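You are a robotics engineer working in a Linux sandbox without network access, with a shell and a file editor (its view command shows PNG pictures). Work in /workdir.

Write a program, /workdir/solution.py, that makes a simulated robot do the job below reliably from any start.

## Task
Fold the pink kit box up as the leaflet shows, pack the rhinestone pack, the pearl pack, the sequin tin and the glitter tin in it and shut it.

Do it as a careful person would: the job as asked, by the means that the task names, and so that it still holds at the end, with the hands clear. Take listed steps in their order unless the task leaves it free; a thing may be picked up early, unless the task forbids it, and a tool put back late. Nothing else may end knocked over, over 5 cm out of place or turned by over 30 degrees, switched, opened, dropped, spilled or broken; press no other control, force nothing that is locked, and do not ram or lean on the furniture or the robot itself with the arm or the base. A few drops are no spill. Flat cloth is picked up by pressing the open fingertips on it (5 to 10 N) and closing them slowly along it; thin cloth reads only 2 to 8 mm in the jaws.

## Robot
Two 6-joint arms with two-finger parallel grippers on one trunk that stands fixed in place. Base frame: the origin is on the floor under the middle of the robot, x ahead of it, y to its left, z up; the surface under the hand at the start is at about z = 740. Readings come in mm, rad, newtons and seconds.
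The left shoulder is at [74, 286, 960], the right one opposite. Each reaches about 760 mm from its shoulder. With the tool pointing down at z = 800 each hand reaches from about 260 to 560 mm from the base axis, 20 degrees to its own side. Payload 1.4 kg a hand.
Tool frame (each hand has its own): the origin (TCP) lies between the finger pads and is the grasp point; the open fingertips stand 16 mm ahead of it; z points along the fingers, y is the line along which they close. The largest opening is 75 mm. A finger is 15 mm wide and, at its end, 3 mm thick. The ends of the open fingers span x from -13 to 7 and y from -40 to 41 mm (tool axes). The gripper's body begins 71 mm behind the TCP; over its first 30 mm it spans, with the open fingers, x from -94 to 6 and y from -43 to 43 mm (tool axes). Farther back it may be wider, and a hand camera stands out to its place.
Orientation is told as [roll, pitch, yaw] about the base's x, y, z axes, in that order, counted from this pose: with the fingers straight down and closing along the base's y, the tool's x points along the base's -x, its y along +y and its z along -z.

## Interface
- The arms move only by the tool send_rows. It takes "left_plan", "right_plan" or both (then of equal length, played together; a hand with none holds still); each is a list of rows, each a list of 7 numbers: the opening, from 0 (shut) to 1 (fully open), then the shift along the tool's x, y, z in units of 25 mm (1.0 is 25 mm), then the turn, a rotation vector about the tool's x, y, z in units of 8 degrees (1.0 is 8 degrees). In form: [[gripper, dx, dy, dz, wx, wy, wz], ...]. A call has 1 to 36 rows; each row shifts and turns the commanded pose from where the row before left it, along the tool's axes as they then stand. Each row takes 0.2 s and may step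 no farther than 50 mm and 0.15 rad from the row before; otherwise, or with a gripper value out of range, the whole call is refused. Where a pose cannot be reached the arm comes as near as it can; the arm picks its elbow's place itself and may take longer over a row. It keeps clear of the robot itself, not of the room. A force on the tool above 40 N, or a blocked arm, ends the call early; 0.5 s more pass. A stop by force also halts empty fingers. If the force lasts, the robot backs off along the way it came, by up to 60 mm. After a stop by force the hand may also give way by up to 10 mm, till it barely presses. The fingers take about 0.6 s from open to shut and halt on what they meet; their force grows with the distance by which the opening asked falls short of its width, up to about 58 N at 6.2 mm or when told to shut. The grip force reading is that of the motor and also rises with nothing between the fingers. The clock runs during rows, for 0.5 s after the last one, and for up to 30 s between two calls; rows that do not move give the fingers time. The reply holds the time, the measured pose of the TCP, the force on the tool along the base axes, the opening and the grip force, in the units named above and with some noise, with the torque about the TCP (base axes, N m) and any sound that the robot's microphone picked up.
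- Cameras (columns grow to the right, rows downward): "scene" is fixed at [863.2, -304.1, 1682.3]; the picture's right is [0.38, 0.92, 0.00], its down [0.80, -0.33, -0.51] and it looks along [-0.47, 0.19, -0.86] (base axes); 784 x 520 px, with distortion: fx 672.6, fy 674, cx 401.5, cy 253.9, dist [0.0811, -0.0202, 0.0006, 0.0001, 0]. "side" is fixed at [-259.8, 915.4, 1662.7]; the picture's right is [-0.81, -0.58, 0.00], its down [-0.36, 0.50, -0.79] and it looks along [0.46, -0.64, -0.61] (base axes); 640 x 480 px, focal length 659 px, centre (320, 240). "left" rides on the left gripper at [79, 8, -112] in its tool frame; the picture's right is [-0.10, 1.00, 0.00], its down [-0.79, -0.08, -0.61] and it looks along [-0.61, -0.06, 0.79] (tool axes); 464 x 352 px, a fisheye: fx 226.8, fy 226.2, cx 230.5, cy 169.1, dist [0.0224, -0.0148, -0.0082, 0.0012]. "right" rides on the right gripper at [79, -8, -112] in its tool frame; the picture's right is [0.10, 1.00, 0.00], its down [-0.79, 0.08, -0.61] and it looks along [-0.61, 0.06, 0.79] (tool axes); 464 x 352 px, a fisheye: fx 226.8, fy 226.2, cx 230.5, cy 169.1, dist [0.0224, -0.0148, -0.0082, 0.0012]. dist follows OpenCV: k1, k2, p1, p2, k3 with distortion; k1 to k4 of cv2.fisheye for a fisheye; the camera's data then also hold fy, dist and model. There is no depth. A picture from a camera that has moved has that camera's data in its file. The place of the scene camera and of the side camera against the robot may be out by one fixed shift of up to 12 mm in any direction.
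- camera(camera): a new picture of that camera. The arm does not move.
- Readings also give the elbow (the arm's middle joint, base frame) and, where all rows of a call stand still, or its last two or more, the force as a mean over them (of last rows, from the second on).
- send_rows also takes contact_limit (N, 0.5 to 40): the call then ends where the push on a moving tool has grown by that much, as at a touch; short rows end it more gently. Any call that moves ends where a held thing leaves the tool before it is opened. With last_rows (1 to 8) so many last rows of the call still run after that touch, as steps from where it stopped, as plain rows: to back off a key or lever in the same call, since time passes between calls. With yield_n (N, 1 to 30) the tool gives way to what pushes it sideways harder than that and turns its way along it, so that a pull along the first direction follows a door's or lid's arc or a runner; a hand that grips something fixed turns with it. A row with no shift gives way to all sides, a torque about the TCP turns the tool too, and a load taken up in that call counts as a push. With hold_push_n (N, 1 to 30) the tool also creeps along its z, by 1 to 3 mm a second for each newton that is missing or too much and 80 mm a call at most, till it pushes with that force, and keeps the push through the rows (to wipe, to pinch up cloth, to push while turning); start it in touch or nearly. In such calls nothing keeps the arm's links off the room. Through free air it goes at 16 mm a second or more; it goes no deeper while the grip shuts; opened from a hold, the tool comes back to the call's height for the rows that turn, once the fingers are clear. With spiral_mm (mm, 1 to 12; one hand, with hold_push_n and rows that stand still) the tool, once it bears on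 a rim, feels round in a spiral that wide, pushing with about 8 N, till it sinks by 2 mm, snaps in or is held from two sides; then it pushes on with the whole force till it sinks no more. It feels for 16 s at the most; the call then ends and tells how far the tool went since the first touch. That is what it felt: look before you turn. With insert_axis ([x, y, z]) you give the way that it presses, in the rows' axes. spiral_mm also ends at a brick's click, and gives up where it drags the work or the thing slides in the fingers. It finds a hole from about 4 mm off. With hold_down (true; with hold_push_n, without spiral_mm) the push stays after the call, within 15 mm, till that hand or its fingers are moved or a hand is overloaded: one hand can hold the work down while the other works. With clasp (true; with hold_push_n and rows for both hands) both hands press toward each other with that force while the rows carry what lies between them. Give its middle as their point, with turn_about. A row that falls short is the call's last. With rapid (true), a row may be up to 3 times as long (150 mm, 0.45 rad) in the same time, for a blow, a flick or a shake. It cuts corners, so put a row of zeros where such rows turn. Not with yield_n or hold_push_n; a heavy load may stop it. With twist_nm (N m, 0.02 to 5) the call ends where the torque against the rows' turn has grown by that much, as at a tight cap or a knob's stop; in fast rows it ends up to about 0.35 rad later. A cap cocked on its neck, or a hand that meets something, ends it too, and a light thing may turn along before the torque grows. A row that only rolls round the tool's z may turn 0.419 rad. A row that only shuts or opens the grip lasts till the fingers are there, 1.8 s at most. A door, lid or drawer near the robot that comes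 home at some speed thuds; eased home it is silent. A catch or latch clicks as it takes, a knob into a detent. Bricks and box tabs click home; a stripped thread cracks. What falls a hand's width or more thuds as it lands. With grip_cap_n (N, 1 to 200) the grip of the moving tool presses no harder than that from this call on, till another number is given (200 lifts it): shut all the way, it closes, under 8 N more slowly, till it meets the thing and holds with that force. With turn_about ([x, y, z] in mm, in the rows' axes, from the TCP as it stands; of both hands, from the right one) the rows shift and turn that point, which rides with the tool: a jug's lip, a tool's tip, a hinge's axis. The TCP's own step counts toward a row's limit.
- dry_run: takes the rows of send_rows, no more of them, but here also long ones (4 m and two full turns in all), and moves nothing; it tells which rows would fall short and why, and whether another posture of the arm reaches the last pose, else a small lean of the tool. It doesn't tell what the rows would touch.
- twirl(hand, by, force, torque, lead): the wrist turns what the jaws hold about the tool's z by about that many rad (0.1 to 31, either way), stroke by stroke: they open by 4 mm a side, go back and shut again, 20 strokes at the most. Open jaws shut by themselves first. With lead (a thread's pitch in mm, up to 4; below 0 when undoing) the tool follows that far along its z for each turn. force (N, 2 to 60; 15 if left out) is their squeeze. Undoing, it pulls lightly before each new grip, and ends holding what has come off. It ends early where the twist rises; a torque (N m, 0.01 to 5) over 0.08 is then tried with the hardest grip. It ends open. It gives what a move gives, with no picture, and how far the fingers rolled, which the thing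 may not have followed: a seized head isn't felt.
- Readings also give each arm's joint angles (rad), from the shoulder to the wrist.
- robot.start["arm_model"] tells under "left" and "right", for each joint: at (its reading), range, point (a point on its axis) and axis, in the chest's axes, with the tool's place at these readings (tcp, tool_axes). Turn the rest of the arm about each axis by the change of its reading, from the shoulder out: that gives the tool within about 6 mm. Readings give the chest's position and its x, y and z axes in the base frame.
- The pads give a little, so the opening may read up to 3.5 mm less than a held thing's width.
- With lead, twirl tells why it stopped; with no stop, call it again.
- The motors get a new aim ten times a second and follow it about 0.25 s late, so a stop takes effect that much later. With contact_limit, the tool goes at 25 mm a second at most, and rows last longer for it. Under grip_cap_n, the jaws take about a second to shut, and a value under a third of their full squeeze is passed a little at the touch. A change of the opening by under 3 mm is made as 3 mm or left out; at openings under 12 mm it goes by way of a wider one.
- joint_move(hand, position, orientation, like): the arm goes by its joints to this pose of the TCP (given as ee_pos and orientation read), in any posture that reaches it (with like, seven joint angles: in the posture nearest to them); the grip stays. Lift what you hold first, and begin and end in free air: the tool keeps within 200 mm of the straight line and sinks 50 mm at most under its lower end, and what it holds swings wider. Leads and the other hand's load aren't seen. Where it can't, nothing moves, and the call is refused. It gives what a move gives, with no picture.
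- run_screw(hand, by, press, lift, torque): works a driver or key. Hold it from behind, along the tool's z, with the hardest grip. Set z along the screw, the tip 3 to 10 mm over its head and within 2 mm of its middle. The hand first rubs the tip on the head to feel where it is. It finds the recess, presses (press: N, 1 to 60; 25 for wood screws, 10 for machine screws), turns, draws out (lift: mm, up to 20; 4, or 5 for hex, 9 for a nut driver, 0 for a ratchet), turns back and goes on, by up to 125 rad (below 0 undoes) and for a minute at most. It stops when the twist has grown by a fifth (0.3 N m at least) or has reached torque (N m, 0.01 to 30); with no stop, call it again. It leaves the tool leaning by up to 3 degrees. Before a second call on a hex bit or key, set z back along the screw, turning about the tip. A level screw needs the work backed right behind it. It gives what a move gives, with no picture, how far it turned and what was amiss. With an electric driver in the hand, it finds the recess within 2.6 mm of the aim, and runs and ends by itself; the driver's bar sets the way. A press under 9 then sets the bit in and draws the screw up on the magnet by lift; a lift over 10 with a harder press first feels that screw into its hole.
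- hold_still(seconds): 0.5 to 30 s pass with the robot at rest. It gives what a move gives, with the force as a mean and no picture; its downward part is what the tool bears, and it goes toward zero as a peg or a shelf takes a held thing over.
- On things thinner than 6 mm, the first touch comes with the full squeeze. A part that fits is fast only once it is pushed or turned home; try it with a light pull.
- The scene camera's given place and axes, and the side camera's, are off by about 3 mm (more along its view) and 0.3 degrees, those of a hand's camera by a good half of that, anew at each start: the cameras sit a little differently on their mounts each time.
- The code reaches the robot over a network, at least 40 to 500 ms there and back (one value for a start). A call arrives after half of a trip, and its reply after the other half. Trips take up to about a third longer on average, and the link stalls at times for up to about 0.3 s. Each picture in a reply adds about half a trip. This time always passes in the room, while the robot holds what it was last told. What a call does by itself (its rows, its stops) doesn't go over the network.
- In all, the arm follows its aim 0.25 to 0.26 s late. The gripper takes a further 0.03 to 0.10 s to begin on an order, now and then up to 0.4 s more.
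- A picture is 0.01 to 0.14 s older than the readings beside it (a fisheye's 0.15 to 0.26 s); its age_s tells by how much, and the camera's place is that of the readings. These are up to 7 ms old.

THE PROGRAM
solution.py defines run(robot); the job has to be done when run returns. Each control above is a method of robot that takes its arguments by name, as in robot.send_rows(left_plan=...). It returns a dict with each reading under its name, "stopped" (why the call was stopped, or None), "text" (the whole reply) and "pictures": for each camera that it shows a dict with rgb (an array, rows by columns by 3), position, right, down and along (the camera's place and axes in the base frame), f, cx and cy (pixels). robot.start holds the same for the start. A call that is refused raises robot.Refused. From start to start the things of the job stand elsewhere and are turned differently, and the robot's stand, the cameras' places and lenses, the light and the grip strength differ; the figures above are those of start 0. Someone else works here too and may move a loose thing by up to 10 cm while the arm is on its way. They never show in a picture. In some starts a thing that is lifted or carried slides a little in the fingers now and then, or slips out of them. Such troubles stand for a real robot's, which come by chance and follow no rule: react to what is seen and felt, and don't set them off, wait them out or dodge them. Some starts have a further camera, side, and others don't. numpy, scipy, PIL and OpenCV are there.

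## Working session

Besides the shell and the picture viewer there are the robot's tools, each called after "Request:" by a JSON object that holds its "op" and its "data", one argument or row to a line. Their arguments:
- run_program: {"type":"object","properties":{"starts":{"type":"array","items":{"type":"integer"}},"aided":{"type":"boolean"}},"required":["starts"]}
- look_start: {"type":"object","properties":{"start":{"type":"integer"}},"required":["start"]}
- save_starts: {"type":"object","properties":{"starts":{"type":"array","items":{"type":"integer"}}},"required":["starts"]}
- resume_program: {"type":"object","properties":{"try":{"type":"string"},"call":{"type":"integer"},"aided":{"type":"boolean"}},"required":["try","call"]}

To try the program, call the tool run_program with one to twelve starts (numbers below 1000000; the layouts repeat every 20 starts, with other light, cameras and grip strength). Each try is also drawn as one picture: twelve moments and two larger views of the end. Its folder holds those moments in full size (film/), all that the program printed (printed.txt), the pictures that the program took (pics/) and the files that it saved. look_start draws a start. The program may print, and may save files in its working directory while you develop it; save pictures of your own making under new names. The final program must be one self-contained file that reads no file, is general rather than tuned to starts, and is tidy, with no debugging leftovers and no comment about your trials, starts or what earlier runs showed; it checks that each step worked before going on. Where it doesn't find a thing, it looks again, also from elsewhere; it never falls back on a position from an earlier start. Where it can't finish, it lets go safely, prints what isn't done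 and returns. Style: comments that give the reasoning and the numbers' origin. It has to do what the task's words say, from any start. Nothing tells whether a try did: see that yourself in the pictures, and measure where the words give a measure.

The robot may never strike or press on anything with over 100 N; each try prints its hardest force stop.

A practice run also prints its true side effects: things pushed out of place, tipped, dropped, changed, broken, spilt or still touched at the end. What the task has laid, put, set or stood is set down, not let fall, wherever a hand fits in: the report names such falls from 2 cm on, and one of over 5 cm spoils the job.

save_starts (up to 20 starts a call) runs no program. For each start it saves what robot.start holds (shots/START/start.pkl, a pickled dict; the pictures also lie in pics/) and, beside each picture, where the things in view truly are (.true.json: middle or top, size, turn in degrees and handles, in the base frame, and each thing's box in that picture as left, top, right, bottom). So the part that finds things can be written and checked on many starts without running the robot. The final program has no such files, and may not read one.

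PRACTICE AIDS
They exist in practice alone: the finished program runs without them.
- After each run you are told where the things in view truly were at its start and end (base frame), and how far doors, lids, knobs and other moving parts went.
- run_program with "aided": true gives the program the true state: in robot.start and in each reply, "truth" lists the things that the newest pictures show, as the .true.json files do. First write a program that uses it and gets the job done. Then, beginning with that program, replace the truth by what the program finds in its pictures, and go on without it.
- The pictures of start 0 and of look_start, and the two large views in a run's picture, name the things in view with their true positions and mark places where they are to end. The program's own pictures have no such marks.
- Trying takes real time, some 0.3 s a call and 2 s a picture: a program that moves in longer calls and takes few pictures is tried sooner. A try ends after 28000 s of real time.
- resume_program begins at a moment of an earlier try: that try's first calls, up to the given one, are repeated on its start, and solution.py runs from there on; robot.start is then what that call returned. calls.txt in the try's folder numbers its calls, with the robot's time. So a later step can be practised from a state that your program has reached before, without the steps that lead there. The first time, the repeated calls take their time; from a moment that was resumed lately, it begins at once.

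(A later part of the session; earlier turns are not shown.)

```bash
cd /workdir && ls && wc -l src/* && cat src/13_shut* && cat src/12_pack*
```

```text
__pycache__
a1.py
a10.py
a11.py
a2.py
a3.py
a4.py
a5.py
a6.py
a7.py
a8.py
a9.py
arm.py
arm_old.py
b1.py
b2.py
b3.py
b4.py
b5.py
box.py
cal19.pkl
caldata.pkl
cam.py
camc.py
dev.py
dev0.py
dev2.py
dev3.py
dev4.py
devw.py
e1.py
e10.py
e11.py
e12.py
e13.py
e14.py
e15.py
e16.py
e17.py
e18.py
e19.py
e2.py
e20.py
e21.py
e3.py
e4.py
e5.py
e6.py
e7.py
e8.py
e9.py
ea.py
ed.py
final.py
flat.py
geo.py
head.py
jl.py
kin.py
lg.sh
lib.py
lib0.py
lk.py
log.txt
lv.py
mk.sh
mock.py
mock2.py
mock3.py
mock_a.txt
mock_all.txt
mock_b.txt
p1.py
p2.py
p3.py
pics
pn.py
ps.py
pv.py
q1.py
q2.py
q3.py
q4.py
q5.py
rf.py
rl.py
ro.py
runs
rw.py
see.py
sh.py
shots
solution.py
src
src_059
src_060
start0
t1.py
t2.py
t3.py
t4.py
t5.py
tab.py
tr.py
v
vt.py
x1.py
x2.py
x3.py
x4.py
    19 src/00_head.py
   137 src/01_geo.py
   259 src/02_arm.py
    47 src/03_cam.py
    73 src/04_box.py
   207 src/05_see.py
   135 src/06_find.py
   259 src/07_rig.py
    79 src/08_start.py
   106 src/09_drag.py
   204 src/10_flaps.py
   301 src/11_front.py
   130 src/12_pack.py
   214 src/13_shut.py
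  2170 total
# ---------------------------------------------------------------- shutting

LID_FLAPS = ["lid flap", "left lid wing", "right lid wing"]
LID = carried("back wall")
TRAY = [name for name in NAMES if name not in LID]
LID_STATES = [{"back wall": wall, "lid": lid} for wall, lid in zip(*grid(np.arange(0, 91, 6.0), np.arange(0, 97, 6.0)))]
TUCK_STATES = [{"lid": lid, "lid flap": flap} for lid, flap in zip(*grid(np.arange(62, 87, 3.0), np.arange(32, 105, 6.0)))]
WALL, LID_LENGTH, BOX_LENGTH = 53, 163.5, 173
AJAR = (32, 26, 20, 16, 13)  # the lid's steps while its flap is held in; the flap's edge passes the wall's top at 17


def behind_lid(angle, radius):
    """x and z, from the back wall's crease, of a fingertip behind the lid. The wall turns by 90 degrees, then the lid."""
    if angle <= 90:
        return polar(radius + WALL, angle) + polar(5, angle - 90)
    return polar(radius, angle) + [4 * math.sin(math.radians(angle)), WALL - 1.5 * math.cos(math.radians(angle))]


def straddle(ajar):
    """The open jaws with the inner fingertip on the lid and the outer one behind the back wall, 12 mm below its top."""
    outer, along = np.array([3.5, WALL - 12]), polar(1, 180 - ajar)
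    p = polar(1.5, 90 - ajar) + [0, WALL] - outer
    p = p + along * (math.sqrt((p @ along) ** 2 - p @ p + 75 ** 2) - p @ along)
    return *(outer + p), heading(-p), 75


def on_flap(ajar, flap):
    """x and z, from the front wall's crease, of the shut fingertips on the flap's face, 32 mm down its 46."""
    hinge = [2.5 - BOX_LENGTH, WALL - 1.5]
    return hinge + polar(LID_LENGTH, ajar) + polar(32, ajar - flap) + polar(1.5, ajar - flap + 90)


def lid_path(box):
    """In under the lid's end, up behind it and down with it, the fingers leaning so that only their tips touch."""
    if box.angles["back wall"] + box.angles["lid"] > 70:
        # A lid that has been over before bends more easily than its wall, so the outer finger has to push that up.
        return [(x, z, -44, 75) for x, z in ((130, 150), (130, 93), (90, 93), (10, 93))] + [straddle(36)]
    path = [(255, 130, -52, 0), (250, 22, -52, 0), (195, 22, -52, 0), (180, 40, -52, 0)]
    for angle in range(22, 143, 6):
        radius, tilt = np.interp(angle, [90, 136], [120, 58]), np.interp(angle, [45, 80, 110, 142], [-52, -42, -42, -28])
        path.append((*behind_lid(angle, radius), tilt, 0))
    return path + [(*behind_lid(142, 58), tilt, 75) for tilt in (-28, -44)] + [straddle(36)]


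def tuck_path(ajar, flap, peak=114):
    """The flap is pushed in past the front wall by its face; its edge would stick on a finger."""
    points = [on_flap(ajar, flap) + [28, 25]] + [on_flap(ajar, angle) for angle in np.linspace(flap - 15, peak, 6)]
    points += [on_flap(lower, peak) for lower in AJAR[1:]]
    return [(*point, -35, 0) for point in points + [points[-1] + [45, 22], (85, 120)]]


def lies_flat(box):
    """Whether the lid's end is too low for a finger to get under it."""
    return app(box.frames()["lid"], [0, 303, 0])[2] < LEVEL + 42


def plan_hook(rig, arm, box):
    """A fingertip is hooked over the front wall, clear of the lid's flap. Before that, the tray may be tipped up by it."""
    F, (flip, roll) = box.crease("front wall"), grid([1, -1], ROLLS)
    grip, hook = jaws_at(F, 0, flip, roll, 0, 0, -3.5, 30), jaws_at(F, 0, flip, roll, -35, 10, -5, 55)
    G = [grip @ shift(-45 * Z), grip, rolled(box.T, -88, 13) @ grip] if lies_flat(box) else [hook @ shift(-45 * Z)]
    G = np.stack(G + [shift(18 * Z) @ hook, hook], 1)
    ways = rig.ways(arm, G, 0.2 * abs(roll), 28, [box], [], but=FRONT + EARS[2:] + ["base"], push=15)
    return best(ways, "hold the tray")


def plan_tuck(rig, arm, box, *angles):
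    return best(along_crease(rig, arm, box, "front wall", tuck_path(*angles), 0, NAMES), "tuck the flap in")


def plan_shut(rig, box):
    """The arm on the lid's side brings the lid over. The other one holds the tray and then tucks the flap in."""
    arm = min(rig.arms, key=lambda arm: np.linalg.norm(arm.foot - app(box.T, [0, 300, 0])))
    other, path = rig.other(arm), lid_path(box) + [straddle(ajar) for ajar in AJAR + (0,)]
    way = best(along_crease(rig, arm, box, "back wall", path, 0, NAMES, push=6), "bring the lid over")
    holder, tucker = plan_hook(rig, other, box), plan_tuck(rig, other, box, AJAR[0], 68)
    clear = min(rig.mutual(arm, way.q[:-6], 75, holder.q[-1], 10).min(),
                rig.mutual(arm, way.q[-6:-1], 75, tucker.q[-7:-2], 0).min())
    if clear < 5:
        raise Failed("the arms would meet over the lid")
    return way._replace(score=0.5 * (way.score + holder.score + tucker.score) + 0.4 * short(clear, 30), holder=holder)


def bring_lid_over(rig, way):
    """Leaves the lid some 36 degrees ajar, held down by the inner fingertip, with the outer one behind the back wall."""
    arm, holder, hold, path = way.arm, way.holder.arm, way.holder.poses, lid_path(rig.box)
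    flat = lies_flat(rig.box)
    rig.park(arm)
    if flat:
        rig.grip(way.holder)
        holder.to(hold[2], 4)
        rig.play()
    rig.travel(arm, way.poses[0], path[0][3], floor=900)
    arm.to(way.poses[1], 15).to(way.poses[2], 10)
    rig.play()
    if flat:
        holder.to(hold[1], 4).to(grip=24, rows=3).to(hold[0], 15)
        rig.play()
    else:
        rig.travel(holder, hold[0], 24)
    rig.look([rig.view(holder.hand)], only=TRAY)  # the tray shifts as it is put down
    (*_, above, hook), F = plan_hook(rig, holder, rig.box).poses, rig.box.crease("back wall")
    holder.to(above, 15, grip=10).to(hook, 4, -3 * Z).to(push=-15 * Z)
    rig.play()
    for x, z, tilt, width in path[3:]:
        G = jaws_at(F, 0, *way.choice, tilt, width, x, z)
        arm.to(G, 8 if width else 12, grip=width, rows=5 if width else 1)
    rig.box = rig.box.folded({"back wall": 90, "lid": 51})
    rig.play()
    away = -rig.box.T[:3, 1]
    holder.to(push=0 * Z).to(shift(15 * away + 10 * Z) @ hook, 8)
    holder.toward(shift(60 * away + 30 * Z) @ hook, 20, grip=0).toward(shift(90 * away + 70 * Z) @ hook, 15)
    rig.play()


def flap_is_in(box):
    x, _, z = app(inv(box.crease("front wall")) @ box.frames()["lid flap"], [0, 349.3, 0])  # its edge
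    return x < -2 and z < WALL + 1


def tuck(rig, way):
    """The flap is held in, past upright, until its edge is below the front wall's top; then it rubs down that wall."""
    arm, tucker, inward, F = way.arm, rig.other(way.arm), rig.box.T[:3, 1], rig.box.crease("back wall")
    lid = [jaws_at(F, 0, *way.choice, tilt, width, x, z) for x, z, tilt, width in map(straddle, AJAR + (0,))]
    arm.touch = app(inv(lid[0]), app(F, np.insert(straddle(AJAR[0])[:2], 1, 0)))
    for tried in tries(4, "the lid's flap does not go in"):
        arm.to(lid[0], 4, -2 * Z)
        rig.play()
        rig.box = rig.box.folded({"lid": 56})
        rig.look([rig.view(tucker.hand)], any_angle("lid", 44, 70), any_angle("lid flap", 30, 90))
        push = plan_tuck(rig, tucker, rig.box, 90 - rig.box.angles["lid"], rig.box.angles["lid flap"], 114 + 4 * tried).poses
        tucker.to(push[0], 12).to(push[1], 6)
        for G, force in zip(push[2:7], (0, 1, 2, 2.5, 3)):  # what the crease takes; the other hand pushes back alike
            tucker.to(G, 20, force * (inward - Z / 3), rows=3)
            arm.to(push=-force * inward - 2 * Z, rows=3)
        for G, beside in zip(lid[1:], push[7:-2]):
            arm.to(G, 20, rows=5)
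            tucker.to(beside, 20, rows=5)
            rig.play()
            if landed := tucker.lag()[2] > 11:  # the flap's edge stands on the wall's top
                break
        tucker.to(shift(np.maximum(app(tucker.pose, TIP) - app(push[-3], TIP), 0) * Z) @ push[-2], 8, 0 * Z)
        arm.to(push=-2 * Z, rows=3)
        tucker.to(push[-1], 15)
        rig.box = rig.box.folded({"lid": 77, "lid flap": 98})
        rig.play()
        rig.look([rig.view(tucker.hand)], TUCK_STATES)
        if not landed and flap_is_in(rig.box):
            break
    arm.to(lid[-1], 3, -12 * Z)
    rig.play()
    rig.wait(8)
    arm.to(push=0 * Z).toward(shift(70 * Z + 5 * inward) @ arm.goal, 8)
    arm.toward(shift(40 * Z + 90 * inward) @ arm.goal, 20)
    rig.box = rig.box.folded({"back wall": 89, "lid": 92, "lid flap": 86})
    rig.play()


def press_lid(rig):
    """With its flap in, the lid only has to be pushed home. Near its front, 8 N do that."""
    top, ways = app(rig.box.T, [0, -50, WALL]), []
    for arm in rig.arms:
        R, turn, by = leans(arm, top, np.arange(-90, 91, 30), [0, 15, 30])
        G = np.stack([standing(R, top + z * Z) for z in (65, 0)], 1)
        ways += rig.ways(arm, G, 0.3 * by + 0.01 * abs(turn), 0, [rig.box], [], but=NAMES, push=8)[:1]
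    way = best(ways, "press the lid")
    rig.park(rig.other(way.arm))
    rig.travel(way.arm, way.poses[0], 0)
    way.arm.to(way.poses[1], 5).to(push=-8 * Z)
    rig.play()
    rig.wait(10)
    way.arm.to(push=0 * Z).to(way.poses[0], 10)
    rig.play()


def shut(rig):
    for tried in tries(6, "the lid does not stay shut"):
        with rig.recovering():
            rig.park(*rig.arms)
            rig.look([], LID_STATES)
            if tried:
                rig.look([rig.peer(app(rig.box.T, [0, -50, 50]), rig.box.T[:3, :3] @ [-60, -130, 230])], LID_STATES)
            ajar = 180 - rig.box.angles["back wall"] - rig.box.angles["lid"]
            if ajar < 2 + tried and rig.box.angles["back wall"] > 80:
                return
            if ajar < 16:
                press_lid(rig)
            else:
                way = bring(rig, lambda box: plan_shut(rig, box))
                bring_lid_over(rig, way)
                tuck(rig, way)


# ---------------------------------------------------------------- the job

STEPS = ([("finding the blank", get_ready), ("the sides", raise_sides), ("the ears", fold_ears),
          ("the front wall", raise_front), ("the inner wall", lock_front)]
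         + [(f"the {name}", functools.partial(raise_flap, name=name)) for name in LID_FLAPS]
         + [(f"packing the {thing.name}", functools.partial(pack, name=thing.name)) for thing in kit()]
         + [("shutting the lid", shut)])


def run(robot):
    rig = Rig(robot)
    for i, (what, step) in enumerate(STEPS):
        try:
            step(rig)
        except Failed as trouble:
            rig.let_go()
            print(f"Gave up: {trouble}. Not done: {', '.join(what for what, _ in STEPS[i:])}.")
            break
        print("Done:", what)
    with contextlib.suppress(Failed):
        rig.park(*rig.arms)
# ---------------------------------------------------------------- packing

SLOTS = [(u, 4 + v, 1.5) for u, v in itertools.product((-31, 31), (34, -34))]  # quarters of the box's floor
PAD = np.array([-4, 0, 9])  # in tool axes, the middle of the part of a pad that gets beside a thing


def carries(rig, box, thing, pick, place, by, spots, cost):
    """Ways to take the thing with the hand turned to pick, and to set it on a spot with the hand turned to place.

    The hand leans only about the jaws' line, alike at both ends, so that the thing stays level."""
    middle, ways = thing.T[:3, 3], []

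    def held_at(point, yaw, level):
        """The fingertips' lowest corner is at this level."""
        R = lean(yaw, yaw, by)
        p = point - R @ PAD
        p[:, 2] = level - np.minimum((R @ [5, 0, 16])[:, 2], (R @ [-10, 0, 16])[:, 2])
        return pose(R, p)

    jaws = spin(2, np.radians(pick)) @ Y
    width = np.full(len(by), 45) if thing.round else 2 * (thing.half / (np.abs(jaws @ thing.T[:3, :2]) + 1e-6)).min(1)
    # The fingertips stay 3.5 mm above whatever lies under them.
    over_board = np.maximum(inside(rig.board, middle + 32 * jaws), inside(rig.board, middle - 32 * jaws)) > -14
    bottom = middle[2] - 9
    level = np.maximum(bottom, np.where(over_board, LEVEL - 1.5, 0)) + 3.5
    grasp, put = held_at(middle, pick, level), held_at(spots, place, spots[:, 2] + level - bottom)
    cost = cost + 0.35 * abs(by) + 2 * (level - bottom - 3.5) + 0.5 * (width - width.min())
    for arm in rig.arms:
        inward = (arm.foot - middle) * [1, 1, 0]  # far out, the hand can rise only by drawing in
        above = 65 * Z + unit(inward) * np.clip(np.linalg.norm(inward) - 490, 0, 45)
        G = np.stack([shift(above) @ grasp, grasp, put, shift(68 * Z) @ put, shift(22 * Z) @ grasp], 1)
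        # A hand that is already above it had better stay as it is turned.
        there = (np.linalg.norm(G[:, 0, :3, 3] - arm.goal[:3, 3], axis=1) < 25) & (G[:, 0, :3, 0] @ arm.goal[:3, 0] > 0.98)
        ways += rig.ways(arm, G, cost - 8 * there, width.min() + 3, [box], [width], but=[thing.name])[:1]
    return best(ways, f"carry the {thing.name}")


def plan_pack(rig, box, thing):
    """A pack is taken across its 42 mm and laid lengthwise, which leaves room for the fingers between the rows."""
    taken = [other.in_box[:3, 3] for other in rig.things if other.in_box is not None]
    slots = np.array([slot for slot in SLOTS if all(np.linalg.norm(slot - at) > 45 for at in taken)] or SLOTS)
    turns = np.arange(0, 360, 30) if thing.round else heading(thing.T[:3, 1]) + np.array([0, 180])
    pick, place, by, slot = grid(turns, np.arange(0, 360, 90), [0, -10, 10, -20, 20, -30, 30], np.arange(len(slots)))
    cost = 6 * (place % 180 == 0) * (not thing.round) - 0.03 * slots[slot] @ [0.5, 1, 0]  # the far slots first
    return carries(rig, box, thing, pick, heading(box.T[:3, 0]) + place, by, app(box.T, slots[slot]), cost)


def plan_fetch(rig, box, thing):
    """A thing that cannot be packed from where it lies is first set down on a handier spot of the board.

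    For that the hand may lean farther than the box's walls would allow, and take a pack askew or by its ends."""
    u, v = grid(np.arange(-120, 121, 30), np.arange(-390, 391, 30))
    spots = app(rig.board, np.column_stack([u, v, 0 * u - 1.5]))
    reach = np.min([np.hypot(*(spots - arm.foot)[:, :2].T) for arm in rig.arms], 0)
    distance = np.linalg.norm(spots - thing.T[:3, 3], axis=1)
    room = rig.card_room(box, spots[:, None] + 9 * Z, np.array([38]), [thing.name])
    cost = 0.03 * distance + 0.2 * short(room, 45) + 0.1 * abs(reach - 430)
    k = [i for i in np.argsort(cost) if room[i] > 5 and distance[i] > 50 and reach[i] < 510][:8]
    if not k:
        raise Failed(f"there is no room for the {thing.name}")
    turns = heading(thing.T[:3, 1]) + np.add.outer([0, 90, 180, 270], [0, -30, 30] if thing.round else [0, -18, 18]).ravel()
    pick, turn, by, i = grid(turns, [0, -35, 35, -70, 70], [0, -20, 20, -32, 32, -42, 42, -50], k)
    return carries(rig, box, thing, pick, pick + turn, by, spots[i], cost[i] + 0.03 * abs(turn))


def is_packed(rig, thing):
    """Flat on the box's floor, and far enough from its walls to let the lid's wings and flap by."""
    corners = app(inv(rig.box.T) @ thing.T, thing.corners)
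    return bool((np.abs(corners[:, :2] - [0, 5]) < [71, 75]).all())


def pick(rig, thing, plan):
    """Finds the thing again from just above it and takes it. Returns the way that it is then to go."""
    way = plan(rig.box)
    for _ in tries(4, f"the {thing.name} keeps moving"):
        rig.park(rig.other(way.arm))
        rig.travel(way.arm, way.poses[0], 75)
        if not thing.find([rig.view(way.arm.hand)], rig.board, rig.box):
            find_thing(rig, thing)
        way = plan(rig.box)
        distance, angle = gap(way.arm.goal, way.poses[0])
        if distance < 15 and angle < 0.6:
            break
    arm = way.arm
    arm.to(way.poses[0], 10, grip=min(75, way.choice[0] + 21), rows=2).to(way.poses[4], 12).to(way.poses[1], 6).to()
    rig.play()
    arm.to(grip=0, rows=7)
    rig.play(grip_cap_n=20)
    if arm.width < 12:
        raise Failed(f"the {thing.name} was missed")
    return way


def carry(rig, thing, way):
    """Sets the thing down on its spot, or back where it was if the way there fails."""
    arm, in_hand = way.arm, inv(way.poses[1]) @ thing.T
    thing.T = None
    for above, down in ((way.poses[3], way.poses[2]), (way.poses[0], way.poses[1])):
        try:
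            rig.travel(arm, above, floor=840)
            arm.to(shift(14 * Z) @ down, 10).to(shift(-2 * Z) @ down, 4).to(rows=2)
            rig.play()
            break
        except Slipped:
            raise
        except Failed as trouble:
            print("putting it back:", trouble)
            arm.cancel()
    thing.T = arm.pose @ in_hand
    arm.to(grip=arm.width + 1).to(grip=min(75, max(arm.width, way.choice[0]) + 9), rows=3).to(above, 12)
    rig.play(grip_cap_n=200)
    return arm


def pack(rig, name):
    thing = next(thing for thing in rig.things if thing.name == name)
    plan, fetch = (functools.partial(planner, rig, thing=thing) for planner in (plan_pack, plan_fetch))
    for _ in tries(8, f"the {name} is not packed"):
        with rig.recovering():
            find_thing(rig, thing)
            if choose_site(rig, plan, (380, 30), 25)[0] > 70 and score(fetch, rig.box) < score(plan, rig.box):
                carry(rig, thing, pick(rig, thing, fetch))
                continue
            bring(rig, plan, (380, 30), 25)
            arm = carry(rig, thing, pick(rig, thing, plan))
            if thing.find(rig.look([rig.view(arm.hand)]), rig.board, rig.box) and is_packed(rig, thing):
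                thing.in_box = inv(rig.box.T) @ thing.T
                return
```

```bash
cd /workdir && cat src/00_head* src/01_geo* src/02_arm*
```

```text
"""Folds the pink kit box, packs the two packs and the two tins in it and shuts it.

The program keeps a model of the box (its place and the angle of every crease) and fits it to the
pictures after every step. The flat blank also serves as the target on which the cameras and both
arms are calibrated. Folded card springs back, so flaps are bent well past their place and held
there; only the lid's flap is left springy, since its push on the front wall keeps the lid shut.
Lengths are in mm, forces in N, and angles in degrees unless they belong to joints.
"""
import collections
import contextlib
import functools
import itertools
import math

import cv2
import numpy as np
from scipy.optimize import least_squares
from scipy.spatial.transform import Rotation

# ---------------------------------------------------------------- geometry

X, Y, Z = np.eye(3)
DOWN = np.diag([-1.0, 1.0, -1.0])  # the tool's axes at orientation [0, 0, 0]


class Failed(Exception):
    """A step cannot be done, or did not work."""


class Stopped(Failed):
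    """The robot ended a move early."""


class Slipped(Stopped):
    """The robot ended a move because what was between the fingers has left them."""


def unit(v):
    v = np.asarray(v, float)
    return v / np.linalg.norm(v, axis=-1, keepdims=True)


def expm(w):
    return Rotation.from_rotvec(w).as_matrix()


def rotvec(R):
    return Rotation.from_matrix(R).as_rotvec()


def spin(axis, angle):
    """Rotation(s) about the x, y or z axis (0, 1, 2), in rad."""
    angle = np.asarray(angle, float)
    R = np.zeros(angle.shape + (3, 3))
    i, j = (axis + 1) % 3, (axis + 2) % 3
    R[..., axis, axis] = 1
    R[..., i, i] = R[..., j, j] = np.cos(angle)
    R[..., j, i] = np.sin(angle)
    R[..., i, j] = -R[..., j, i]
    return R


def rot(axis, degrees):
    return expm(np.multiply.outer(np.radians(degrees), unit(axis)))


def pose(R, p):
    R, p = np.asarray(R, float), np.asarray(p, float)
    T = np.zeros(np.broadcast_shapes(R.shape[:-2], p.shape[:-1]) + (4, 4))
    T[..., :3, :3], T[..., :3, 3], T[..., 3, 3] = R, p, 1
    return T


def shift(p):
    return pose(np.eye(3), p)


def twist(x):
    return pose(expm(x[3:]), x[:3])


def inv(T):
    R = np.swapaxes(T[..., :3, :3], -1, -2)
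    return pose(R, -(R @ T[..., :3, 3:])[..., 0])


def app(T, p):
    """Point(s) p moved by the pose(s) T."""
    p = np.asarray(p, float)
    if p.ndim == 1:
        return T[..., :3, :3] @ p + T[..., :3, 3]
    return p @ np.swapaxes(T[..., :3, :3], -1, -2) + T[..., None, :3, 3]


def square(M):
    """The rotation nearest to a matrix of rounded axes."""
    U, _, V = np.linalg.svd(M)
    return U @ V


def between(A, B, t):
    """Pose(s) at the fraction(s) t of the straight way from A to B."""
    turn = np.multiply.outer(t, rotvec(A[:3, :3].T @ B[:3, :3]))
    return pose(A[:3, :3] @ expm(turn), A[:3, 3] + np.multiply.outer(t, B[:3, 3] - A[:3, 3]))


def gap(A, B):
    """Distance (mm) and angle (rad) between two poses."""
    return np.linalg.norm(A[:3, 3] - B[:3, 3]), np.linalg.norm(rotvec(A[:3, :3].T @ B[:3, :3]))


def heading(v):
    return math.degrees(math.atan2(v[1], v[0]))


def wrap(degrees):
    return (degrees + 180) % 360 - 180


def polar(radius, degrees):
    return radius * np.array([math.cos(math.radians(degrees)), math.sin(math.radians(degrees))])


def grid(*axes):
    """All combinations of these values, one flat array for each axis."""
    return [g.ravel() for g in np.meshgrid(*axes, indexing="ij")]


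def lean(x_heading, toward=0, by=0):
    """Tool axes: x points to x_heading, then the fingers are leaned so that they point toward that heading."""
    x_heading, toward, by = np.radians(np.broadcast_arrays(x_heading, toward, by))
    return spin(2, toward) @ spin(1, -by) @ spin(2, x_heading - toward + math.pi) @ DOWN


def hinged(F, degrees):
    """The motion that folds about the crease F by this angle."""
    return F @ pose(spin(1, -math.radians(degrees)), np.zeros(3)) @ inv(F)


def rolled(T, v, degrees):
    """The motion that tips a box about the line across it at this v, on the underside of its card."""
    line = T @ shift([0, v, -1.5])
    return line @ pose(rot(X, degrees), np.zeros(3)) @ inv(line)


def short(value, wanted):
    return np.maximum(wanted - value, 0)


def apart(middles, radii, other_middles, other_radii):
    """The least distance between two sets of balls."""
    squares = ((middles ** 2).sum(-1)[..., :, None] + (other_middles ** 2).sum(-1)[..., None, :]
               - 2 * middles @ np.swapaxes(other_middles, -1, -2))
    return (np.sqrt(np.maximum(squares, 0)) - radii[:, None] - other_radii).min((-1, -2))


# ---------------------------------------------------------------- the arms

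JOINTS = [0, 1, 3, 4, 5, 6]  # the third of the seven readings is a dummy
AXES = (2, 1, 1, 1, 0, 2)  # yaw, three pitches, swing, roll
STIFFNESS = np.array([80, 80, 80, 10, 10, 10])  # N m per rad of the joints' servos
LAG = np.array([4, 15, 11, 10, 8, 7]) / 1000  # rad by which friction holds each joint back
TIP = np.array([-2.5, 0, 16])  # the middle of the fingertips' ends, in tool axes

# The readings come from the motors, so the true hand lies elsewhere. What explains that, with the
# spread expected of each part: joint zeros, joint scales, sag (rad per m of lever), backlash,
# the place of the arm's foot and that of the tool.
ERROR_SPREAD = np.r_[[0.03, 0.03, 0.03, 0.07, 0.05, 0.05], [0.008] * 6, [0.01, 0.02, 0.02, 0.08, 0.08, 0.08],
                     [0.0015] * 6, [25.0] * 3, [0.012] * 3, [1.5] * 3, [0.006] * 3]
ERROR_MEAN = np.r_[[0, 0.01, 0.01, 0.04, 0, 0], [0] * 12, [-0.0027, -0.001, -0.001, -0.0015, -0.0005, -0.0005],
                   [20, 0, 0], [0] * 9]

# Balls that cover an arm: link (upper arm, forearm, two wrist links), place on the link, radius.
ARM_BALLS = np.array([
    [1, 130, 0, 0, 35], [1, 200, 0, 0, 35], [1, 264, 0, 0, 45], [2, 40, 0, 40, 40], [2, 90, 0, 38, 32],
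    [2, 140, 0, 22, 35], [2, 195, 0, 12, 32], [2, 255, 0, -2, 49], [3, 39, 0, -26, 28], [3, 70, 0, -79, 34],
    [3, 19, 0, -79, 31], [4, 0, 0, 0, 33], [4, 0, 0, -32, 32]], float)
# Balls that cover the hand, in tool axes: place, radius, and how the ball moves with the jaws.
HAND_BALLS = np.array(
    [[-42, 0, -108, 32, 0], [84, 0, -116, 14, 0], [55, 0, -122, 8, 0], [25, 0, -128, 8, 0]]
    + [[x, s * y, z, r, s * jaw] for s in (1, -1) for x, y, z, r, jaw in [
        (-78, 27, -86, 17, 0), (-44, 27, -86, 17, 0), (-10, 27, -86, 17, 0),
        (-6, 14, -58, 14, 1), (-32, 13, -58, 14, 1), (-58, 11, -60, 13, 1), (-84, 9, -62, 11, 1),
        (-4, 9, -34, 10, 1), (-22, 8, -32, 10, 1), (-40, 7, -40, 9, 1),
        (0, 5, -14, 6, 1), (-12, 5, -14, 6, 1), (-24, 5, -17, 6, 1), (1, 3, 0, 4, 1), (-13, 3, -1, 4, 1)]], float)


class Arm:
    """One arm: its kinematics, its errors as far as they are known, and what it was last told."""

    def __init__(self, start, hand):
        self.hand, self.side = hand, 1 if hand == "left" else -1
        self.take_model(start["arm_model"][hand], pose(square(np.array(start["chest axes"]).T), start["chest position"]))
        self.set_errors(np.zeros(len(ERROR_MEAN)))
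        self.grip = 75.0
        self.touch = TIP  # where on the tool it pushes
        self.way = np.zeros(6)  # the way each joint last turned
        self.shots = []
        self.read(start)
        self.rebase()
        self.mount = inv(self.command) @ Cam(start["pictures"][hand]).T

    def take_model(self, model, chest):
        """Brings the given joints into the form: yaw, three pitches in one plane, swing, roll."""
        points = app(chest, np.array(model["point"])[JOINTS])
        axes = unit(np.array(model["axis"])[JOINTS] @ chest[:3, :3].T)
        tool = chest @ pose(square(np.array(model["tool_axes"]).T), model["tcp"])
        self.q0, self.limits = np.array(model["at"])[JOINTS], np.array(model["range"])[JOINTS]
        out = np.cross(axes[1], Z)
        out *= np.sign(out @ (points[3] - points[0]))
        self.foot = points[0] * [1, 1, 0]
        plane = pose(spin(2, math.atan2(out[1], out[0])), self.foot)
        p, a, tool = app(inv(plane), points), axes @ plane[:3, :3], inv(plane) @ tool
        forward = a[4] * np.sign(a[4] @ (p[4] - p[3]))
        wrist = p[4] + forward * (forward @ (p[5] - p[4]))  # where the last two axes cross
        pitch = [math.atan2(-v[2], v[0]) for v in (p[2] - p[1], p[3] - p[2], forward)]
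        hand = spin(1, -pitch[2]) @ tool[:3, :3] @ DOWN
        self.t0 = np.array([math.atan2(out[1], out[0]), pitch[0], pitch[1] - pitch[0], pitch[2] - pitch[1],
                            math.atan2(-hand[1, 2], hand[2, 2]), math.atan2(-hand[0, 1], hand[0, 0])])
        self.sign = np.sign([a[0, 2], a[1, 1], a[2, 1], a[3, 1], a[4] @ forward, -a[5] @ tool[:3, 2]])
        self.steps = np.array([self.foot, p[1] * [1, 0, 1], X * np.linalg.norm(p[2] - p[1]), X * np.linalg.norm(p[3] - p[2]),
                               spin(1, -pitch[2]) @ (wrist - p[3]) * [1, 0, 1], np.zeros(3)])
        self.tool = np.eye(4)
        self.tool = inv(self.links(self.q0)[5]) @ plane @ tool

    def set_errors(self, e):
        self.errors = e
        self.backlash = e[18:24]
        self.foot_error = shift(self.foot + 900 * Z) @ twist(e[24:30]) @ shift(-self.foot - 900 * Z)
        self.tool_error = twist(e[30:36])

    def read(self, reply):
        self.motors = np.array(reply[self.hand + "_joint angles"])[JOINTS]
        self.width = reply[self.hand + "_width"]
        self.squeeze = reply[self.hand + "_grasp_force"]

    def rebase(self):
        """After a stop the robot takes the measured pose as its command."""
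        self.sent = self.q, np.zeros(3), self.width if self.grip else 0.0
        self.command = self.nominal(self.motors)
        self.cancel()

    def cancel(self):
        """Forgets the rows that were queued but not sent."""
        self.queue = []
        self.q_goal, self.push, self.grip = self.sent

    @property
    def q(self):
        return self.motors + self.backlash * self.way

    @property
    def pose(self):
        return self.fk(self.q)

    @property
    def goal(self):
        return self.fk(self.q_goal)

    def links(self, q):
        t = self.t0 + self.sign * (np.asarray(q) - self.q0)
        frames, T = [], np.eye(4)
        for i, axis in enumerate(AXES):
            T = T @ pose(spin(axis, t[..., i]), self.steps[i])
            frames.append(T)
        return frames

    def nominal(self, q):
        """The tool's pose as the robot reckons it."""
        return self.links(q)[5] @ self.tool

    def levers(self, q):
        """Lever (m) of the hand's weight about each joint."""
        frames = self.links(q)
        weight = app(frames[5] @ self.tool, [-35, 0, -110])
        return self.sign * np.stack([(np.cross(weight - T[..., :3, 3], -Z) * T[..., :3, axis]).sum(-1)
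                                     for T, axis in zip(frames, AXES)], -1) / 1000

    def bend(self, q):
        e = self.errors
        return e[:6] + e[6:12] * (q - self.q0) + e[12:18] * self.levers(q)

    def true_links(self, q):
        return [self.foot_error @ T for T in self.links(q + self.bend(q))]

    def fk(self, q):
        """The tool's true pose."""
        return self.true_links(q)[5] @ self.tool @ self.tool_error

    def ik(self, G):
        """Joint angles for true pose(s), and how far (rad) they stay from the joints' ends."""
        F = inv(self.foot_error) @ G @ inv(self.tool @ self.tool_error)
        w = F[..., :3, 3] - self.foot
        yaw = np.arctan2(w[..., 1], w[..., 0])
        R = spin(2, -yaw) @ F[..., :3, :3]
        pitch = np.arctan2(R[..., 0, 2], R[..., 2, 2])
        swing = np.arcsin(np.clip(-R[..., 1, 2], -1, 1))
        roll = np.arctan2(R[..., 1, 0], R[..., 1, 1])
        offset = spin(1, pitch) @ self.steps[4] + self.steps[1]
        out, down = np.hypot(w[..., 0], w[..., 1]) - offset[..., 0], offset[..., 2] - w[..., 2]
        l1, l2 = self.steps[2, 0], self.steps[3, 0]
        stretch = (out ** 2 + down ** 2 - l1 ** 2 - l2 ** 2) / (2 * l1 * l2)
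        elbow = np.arccos(np.clip(stretch, -1, 1))
        shoulder = np.arctan2(down, out) - np.arctan2(l2 * np.sin(elbow), l1 + l2 * np.cos(elbow))
        t = np.stack([yaw, shoulder, elbow, pitch - shoulder - elbow, swing, roll], -1)
        true = self.q0 + self.sign * (t - self.t0)
        q = true - self.bend(true - self.bend(true))
        spare = np.minimum(q - self.limits[:, 0], self.limits[:, 1] - q).min(-1)
        # A straight elbow counts as an end, and so does a wrist that is truly bent back by 79 degrees: it may jam there.
        return q, np.min([spare, 3 * (0.97 - stretch), 2.6 * (1.38 - true[..., 3])], 0)

    def balls(self, q, width, nominal=False):
        """Middles and radii of the balls that cover arm and hand."""
        frames = self.links(q) if nominal else self.true_links(q)
        arm = [app(frames[int(b[0])], b[1:4])[..., None, :] for b in ARM_BALLS]
        hand = HAND_BALLS[:, :3] + np.outer(HAND_BALLS[:, 4] * width / 2, Y)
        return np.concatenate(arm + [app(frames[5] @ self.tool, hand)], -2), np.r_[ARM_BALLS[:, 4], HAND_BALLS[:, 3]]

    def line(self, A, B, step):
        """Joint angles, one set a row, along the straight line between two poses."""
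        distance, angle = gap(A, B)
        n = max(1, math.ceil(distance / step - 0.05), math.ceil(angle / min(0.1, step / 100)))
        q, spare = self.ik(between(A, B, np.arange(1, n + 1) / n))
        if spare.min() < min(0.035, self.ik(A)[1] - 0.01):
            raise Failed(f"the {self.hand} arm does not reach {B[:3, 3].round()}")
        return list(q)

    def swing(self, q0, q1, step=40):
        """Joint angles, one set a row, straight in the joints."""
        distance, angle = gap(self.fk(q0), self.fk(q1))
        n = max(1, math.ceil(1.2 * distance / step), math.ceil(angle / 0.09), math.ceil(np.abs(q1 - q0).max() / 0.1))
        return list(np.linspace(q0, q1, n + 1)[1:])

    def add(self, path, push=None, grip=None):
        """Queues these joint angles. The push (N) and the opening (mm) change evenly on the way."""
        start = np.r_[self.push, self.grip]
        self.push = self.push if push is None else np.asarray(push, float)
        self.grip = self.grip if grip is None else grip
        for q, rest in zip(path, np.linspace(start, np.r_[self.push, self.grip], len(path) + 1)[1:]):
            self.queue.append((q, rest[:3], rest[3]))
        self.q_goal = self.queue[-1][0]
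        return self

    def to(self, G=None, step=30, push=None, grip=None, rows=1):
        """Queues a straight move, in rows that change the push by 3 N at most."""
        A = self.goal
        G = A if G is None else G
        rows = max(rows, 0 if push is None else math.ceil(np.linalg.norm(push - self.push) / 3))
        path = self.line(A, G, step)
        if len(path) < rows:
            path = list(self.ik(between(A, G, np.arange(1, rows + 1) / rows))[0])
        return self.add(path, push, grip)

    def toward(self, G, step, **more):
        """Queues a move that draws back. Where the straight one is out of reach, the hand may turn and fall short."""
        def misfit(q):
            T = self.fk(q)
            turn, spare = rotvec(T[:3, :3].T @ G[:3, :3]), self.ik(T)[1]
            return np.r_[app(T, TIP) - app(G, TIP), 80 * turn, 300 * short(spare, 0.2)]

        try:
            return self.to(G, step, **more)
        except Failed:
            return self.add(self.swing(self.q_goal, least_squares(misfit, self.q_goal, max_nfev=40).x, step), **more)

    def give(self, q, push):
        """How far the soft joints are bent by pushing with this force at the fingertip."""
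        frames = self.true_links(q)
        tip = app(frames[5] @ self.tool, self.touch)
        torques = [(np.cross(tip - T[..., :3, 3], push) * T[..., :3, axis]).sum(-1) for T, axis in zip(frames, AXES)]
        return self.sign * np.stack(torques, -1) / 1000 / STIFFNESS

    def lead(self, q, push):
        """How far the commanded pose has to run ahead of the hand to make this push."""
        return np.linalg.norm((self.nominal(q + self.give(q, push)) - self.nominal(q))[..., :3, 3], axis=-1)

    def lag(self):
        """By how much the fingertips have stayed behind their goal."""
        return app(self.pose, TIP) - app(self.goal, TIP)

    def rows(self, count):
        """The next rows of the queue. Each joint is told more by what friction, backlash and the push take."""
        rows, steps, self.queue = [], self.queue[:count], self.queue[count:]
        for q, push, grip in steps + steps[-1:] * (count - len(steps)):
            self.way = np.clip(self.way + (q - self.sent[0]) / 0.002, -1, 1)
            self.sent = q, push, grip
            T = self.nominal(np.clip(q + (LAG - self.backlash) * self.way + self.give(q, push),
                                     self.limits[:, 0] + 0.02, self.limits[:, 1] - 0.02))
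            distance, angle = gap(self.command, T)
            T = between(self.command, T, min(1, 49 / max(distance, 1e-6), 0.147 / max(angle, 1e-6)))
            step, self.command = inv(self.command) @ T, T
            rows.append([float(v) for v in np.r_[np.clip(grip / 75, 0, 1), step[:3, 3] / 25,
                                                 np.degrees(rotvec(step[:3, :3])) / 8]])
        return rows

    def calibrate(self):
        """Fits the errors to the shots: tool poses seen by the hand camera, each with its weight matrix."""
        motors, ways, seen, weights = (np.array(x) for x in zip(*self.shots))
        unseen, at_start = inv(seen), self.nominal(self.q0)[:3, 3]

        def misfit(x):
            self.set_errors(ERROR_MEAN + x * ERROR_SPREAD)
            T = self.fk(np.vstack([motors + self.backlash * ways, self.q0]))
            D = unseen @ T[:-1]
            e = weights @ np.concatenate([D[:, :3, 3], rotvec(D[:, :3, :3])], 1)[..., None]
            # In the start posture the fingertips are only some millimetres from their reading.
            return np.r_[e.ravel(), (T[-1, :3, 3] - at_start) / 7, x]

        fit = least_squares(misfit, (self.errors - ERROR_MEAN) / ERROR_SPREAD, loss="soft_l1", f_scale=2.5)
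        left_over = np.linalg.norm(misfit(fit.x)[:6 * len(seen)].reshape(-1, 6), axis=1)
        if len(seen) > 4 and left_over.max() > 15:  # that picture was misread
            del self.shots[left_over.argmax()]
            self.calibrate()
```

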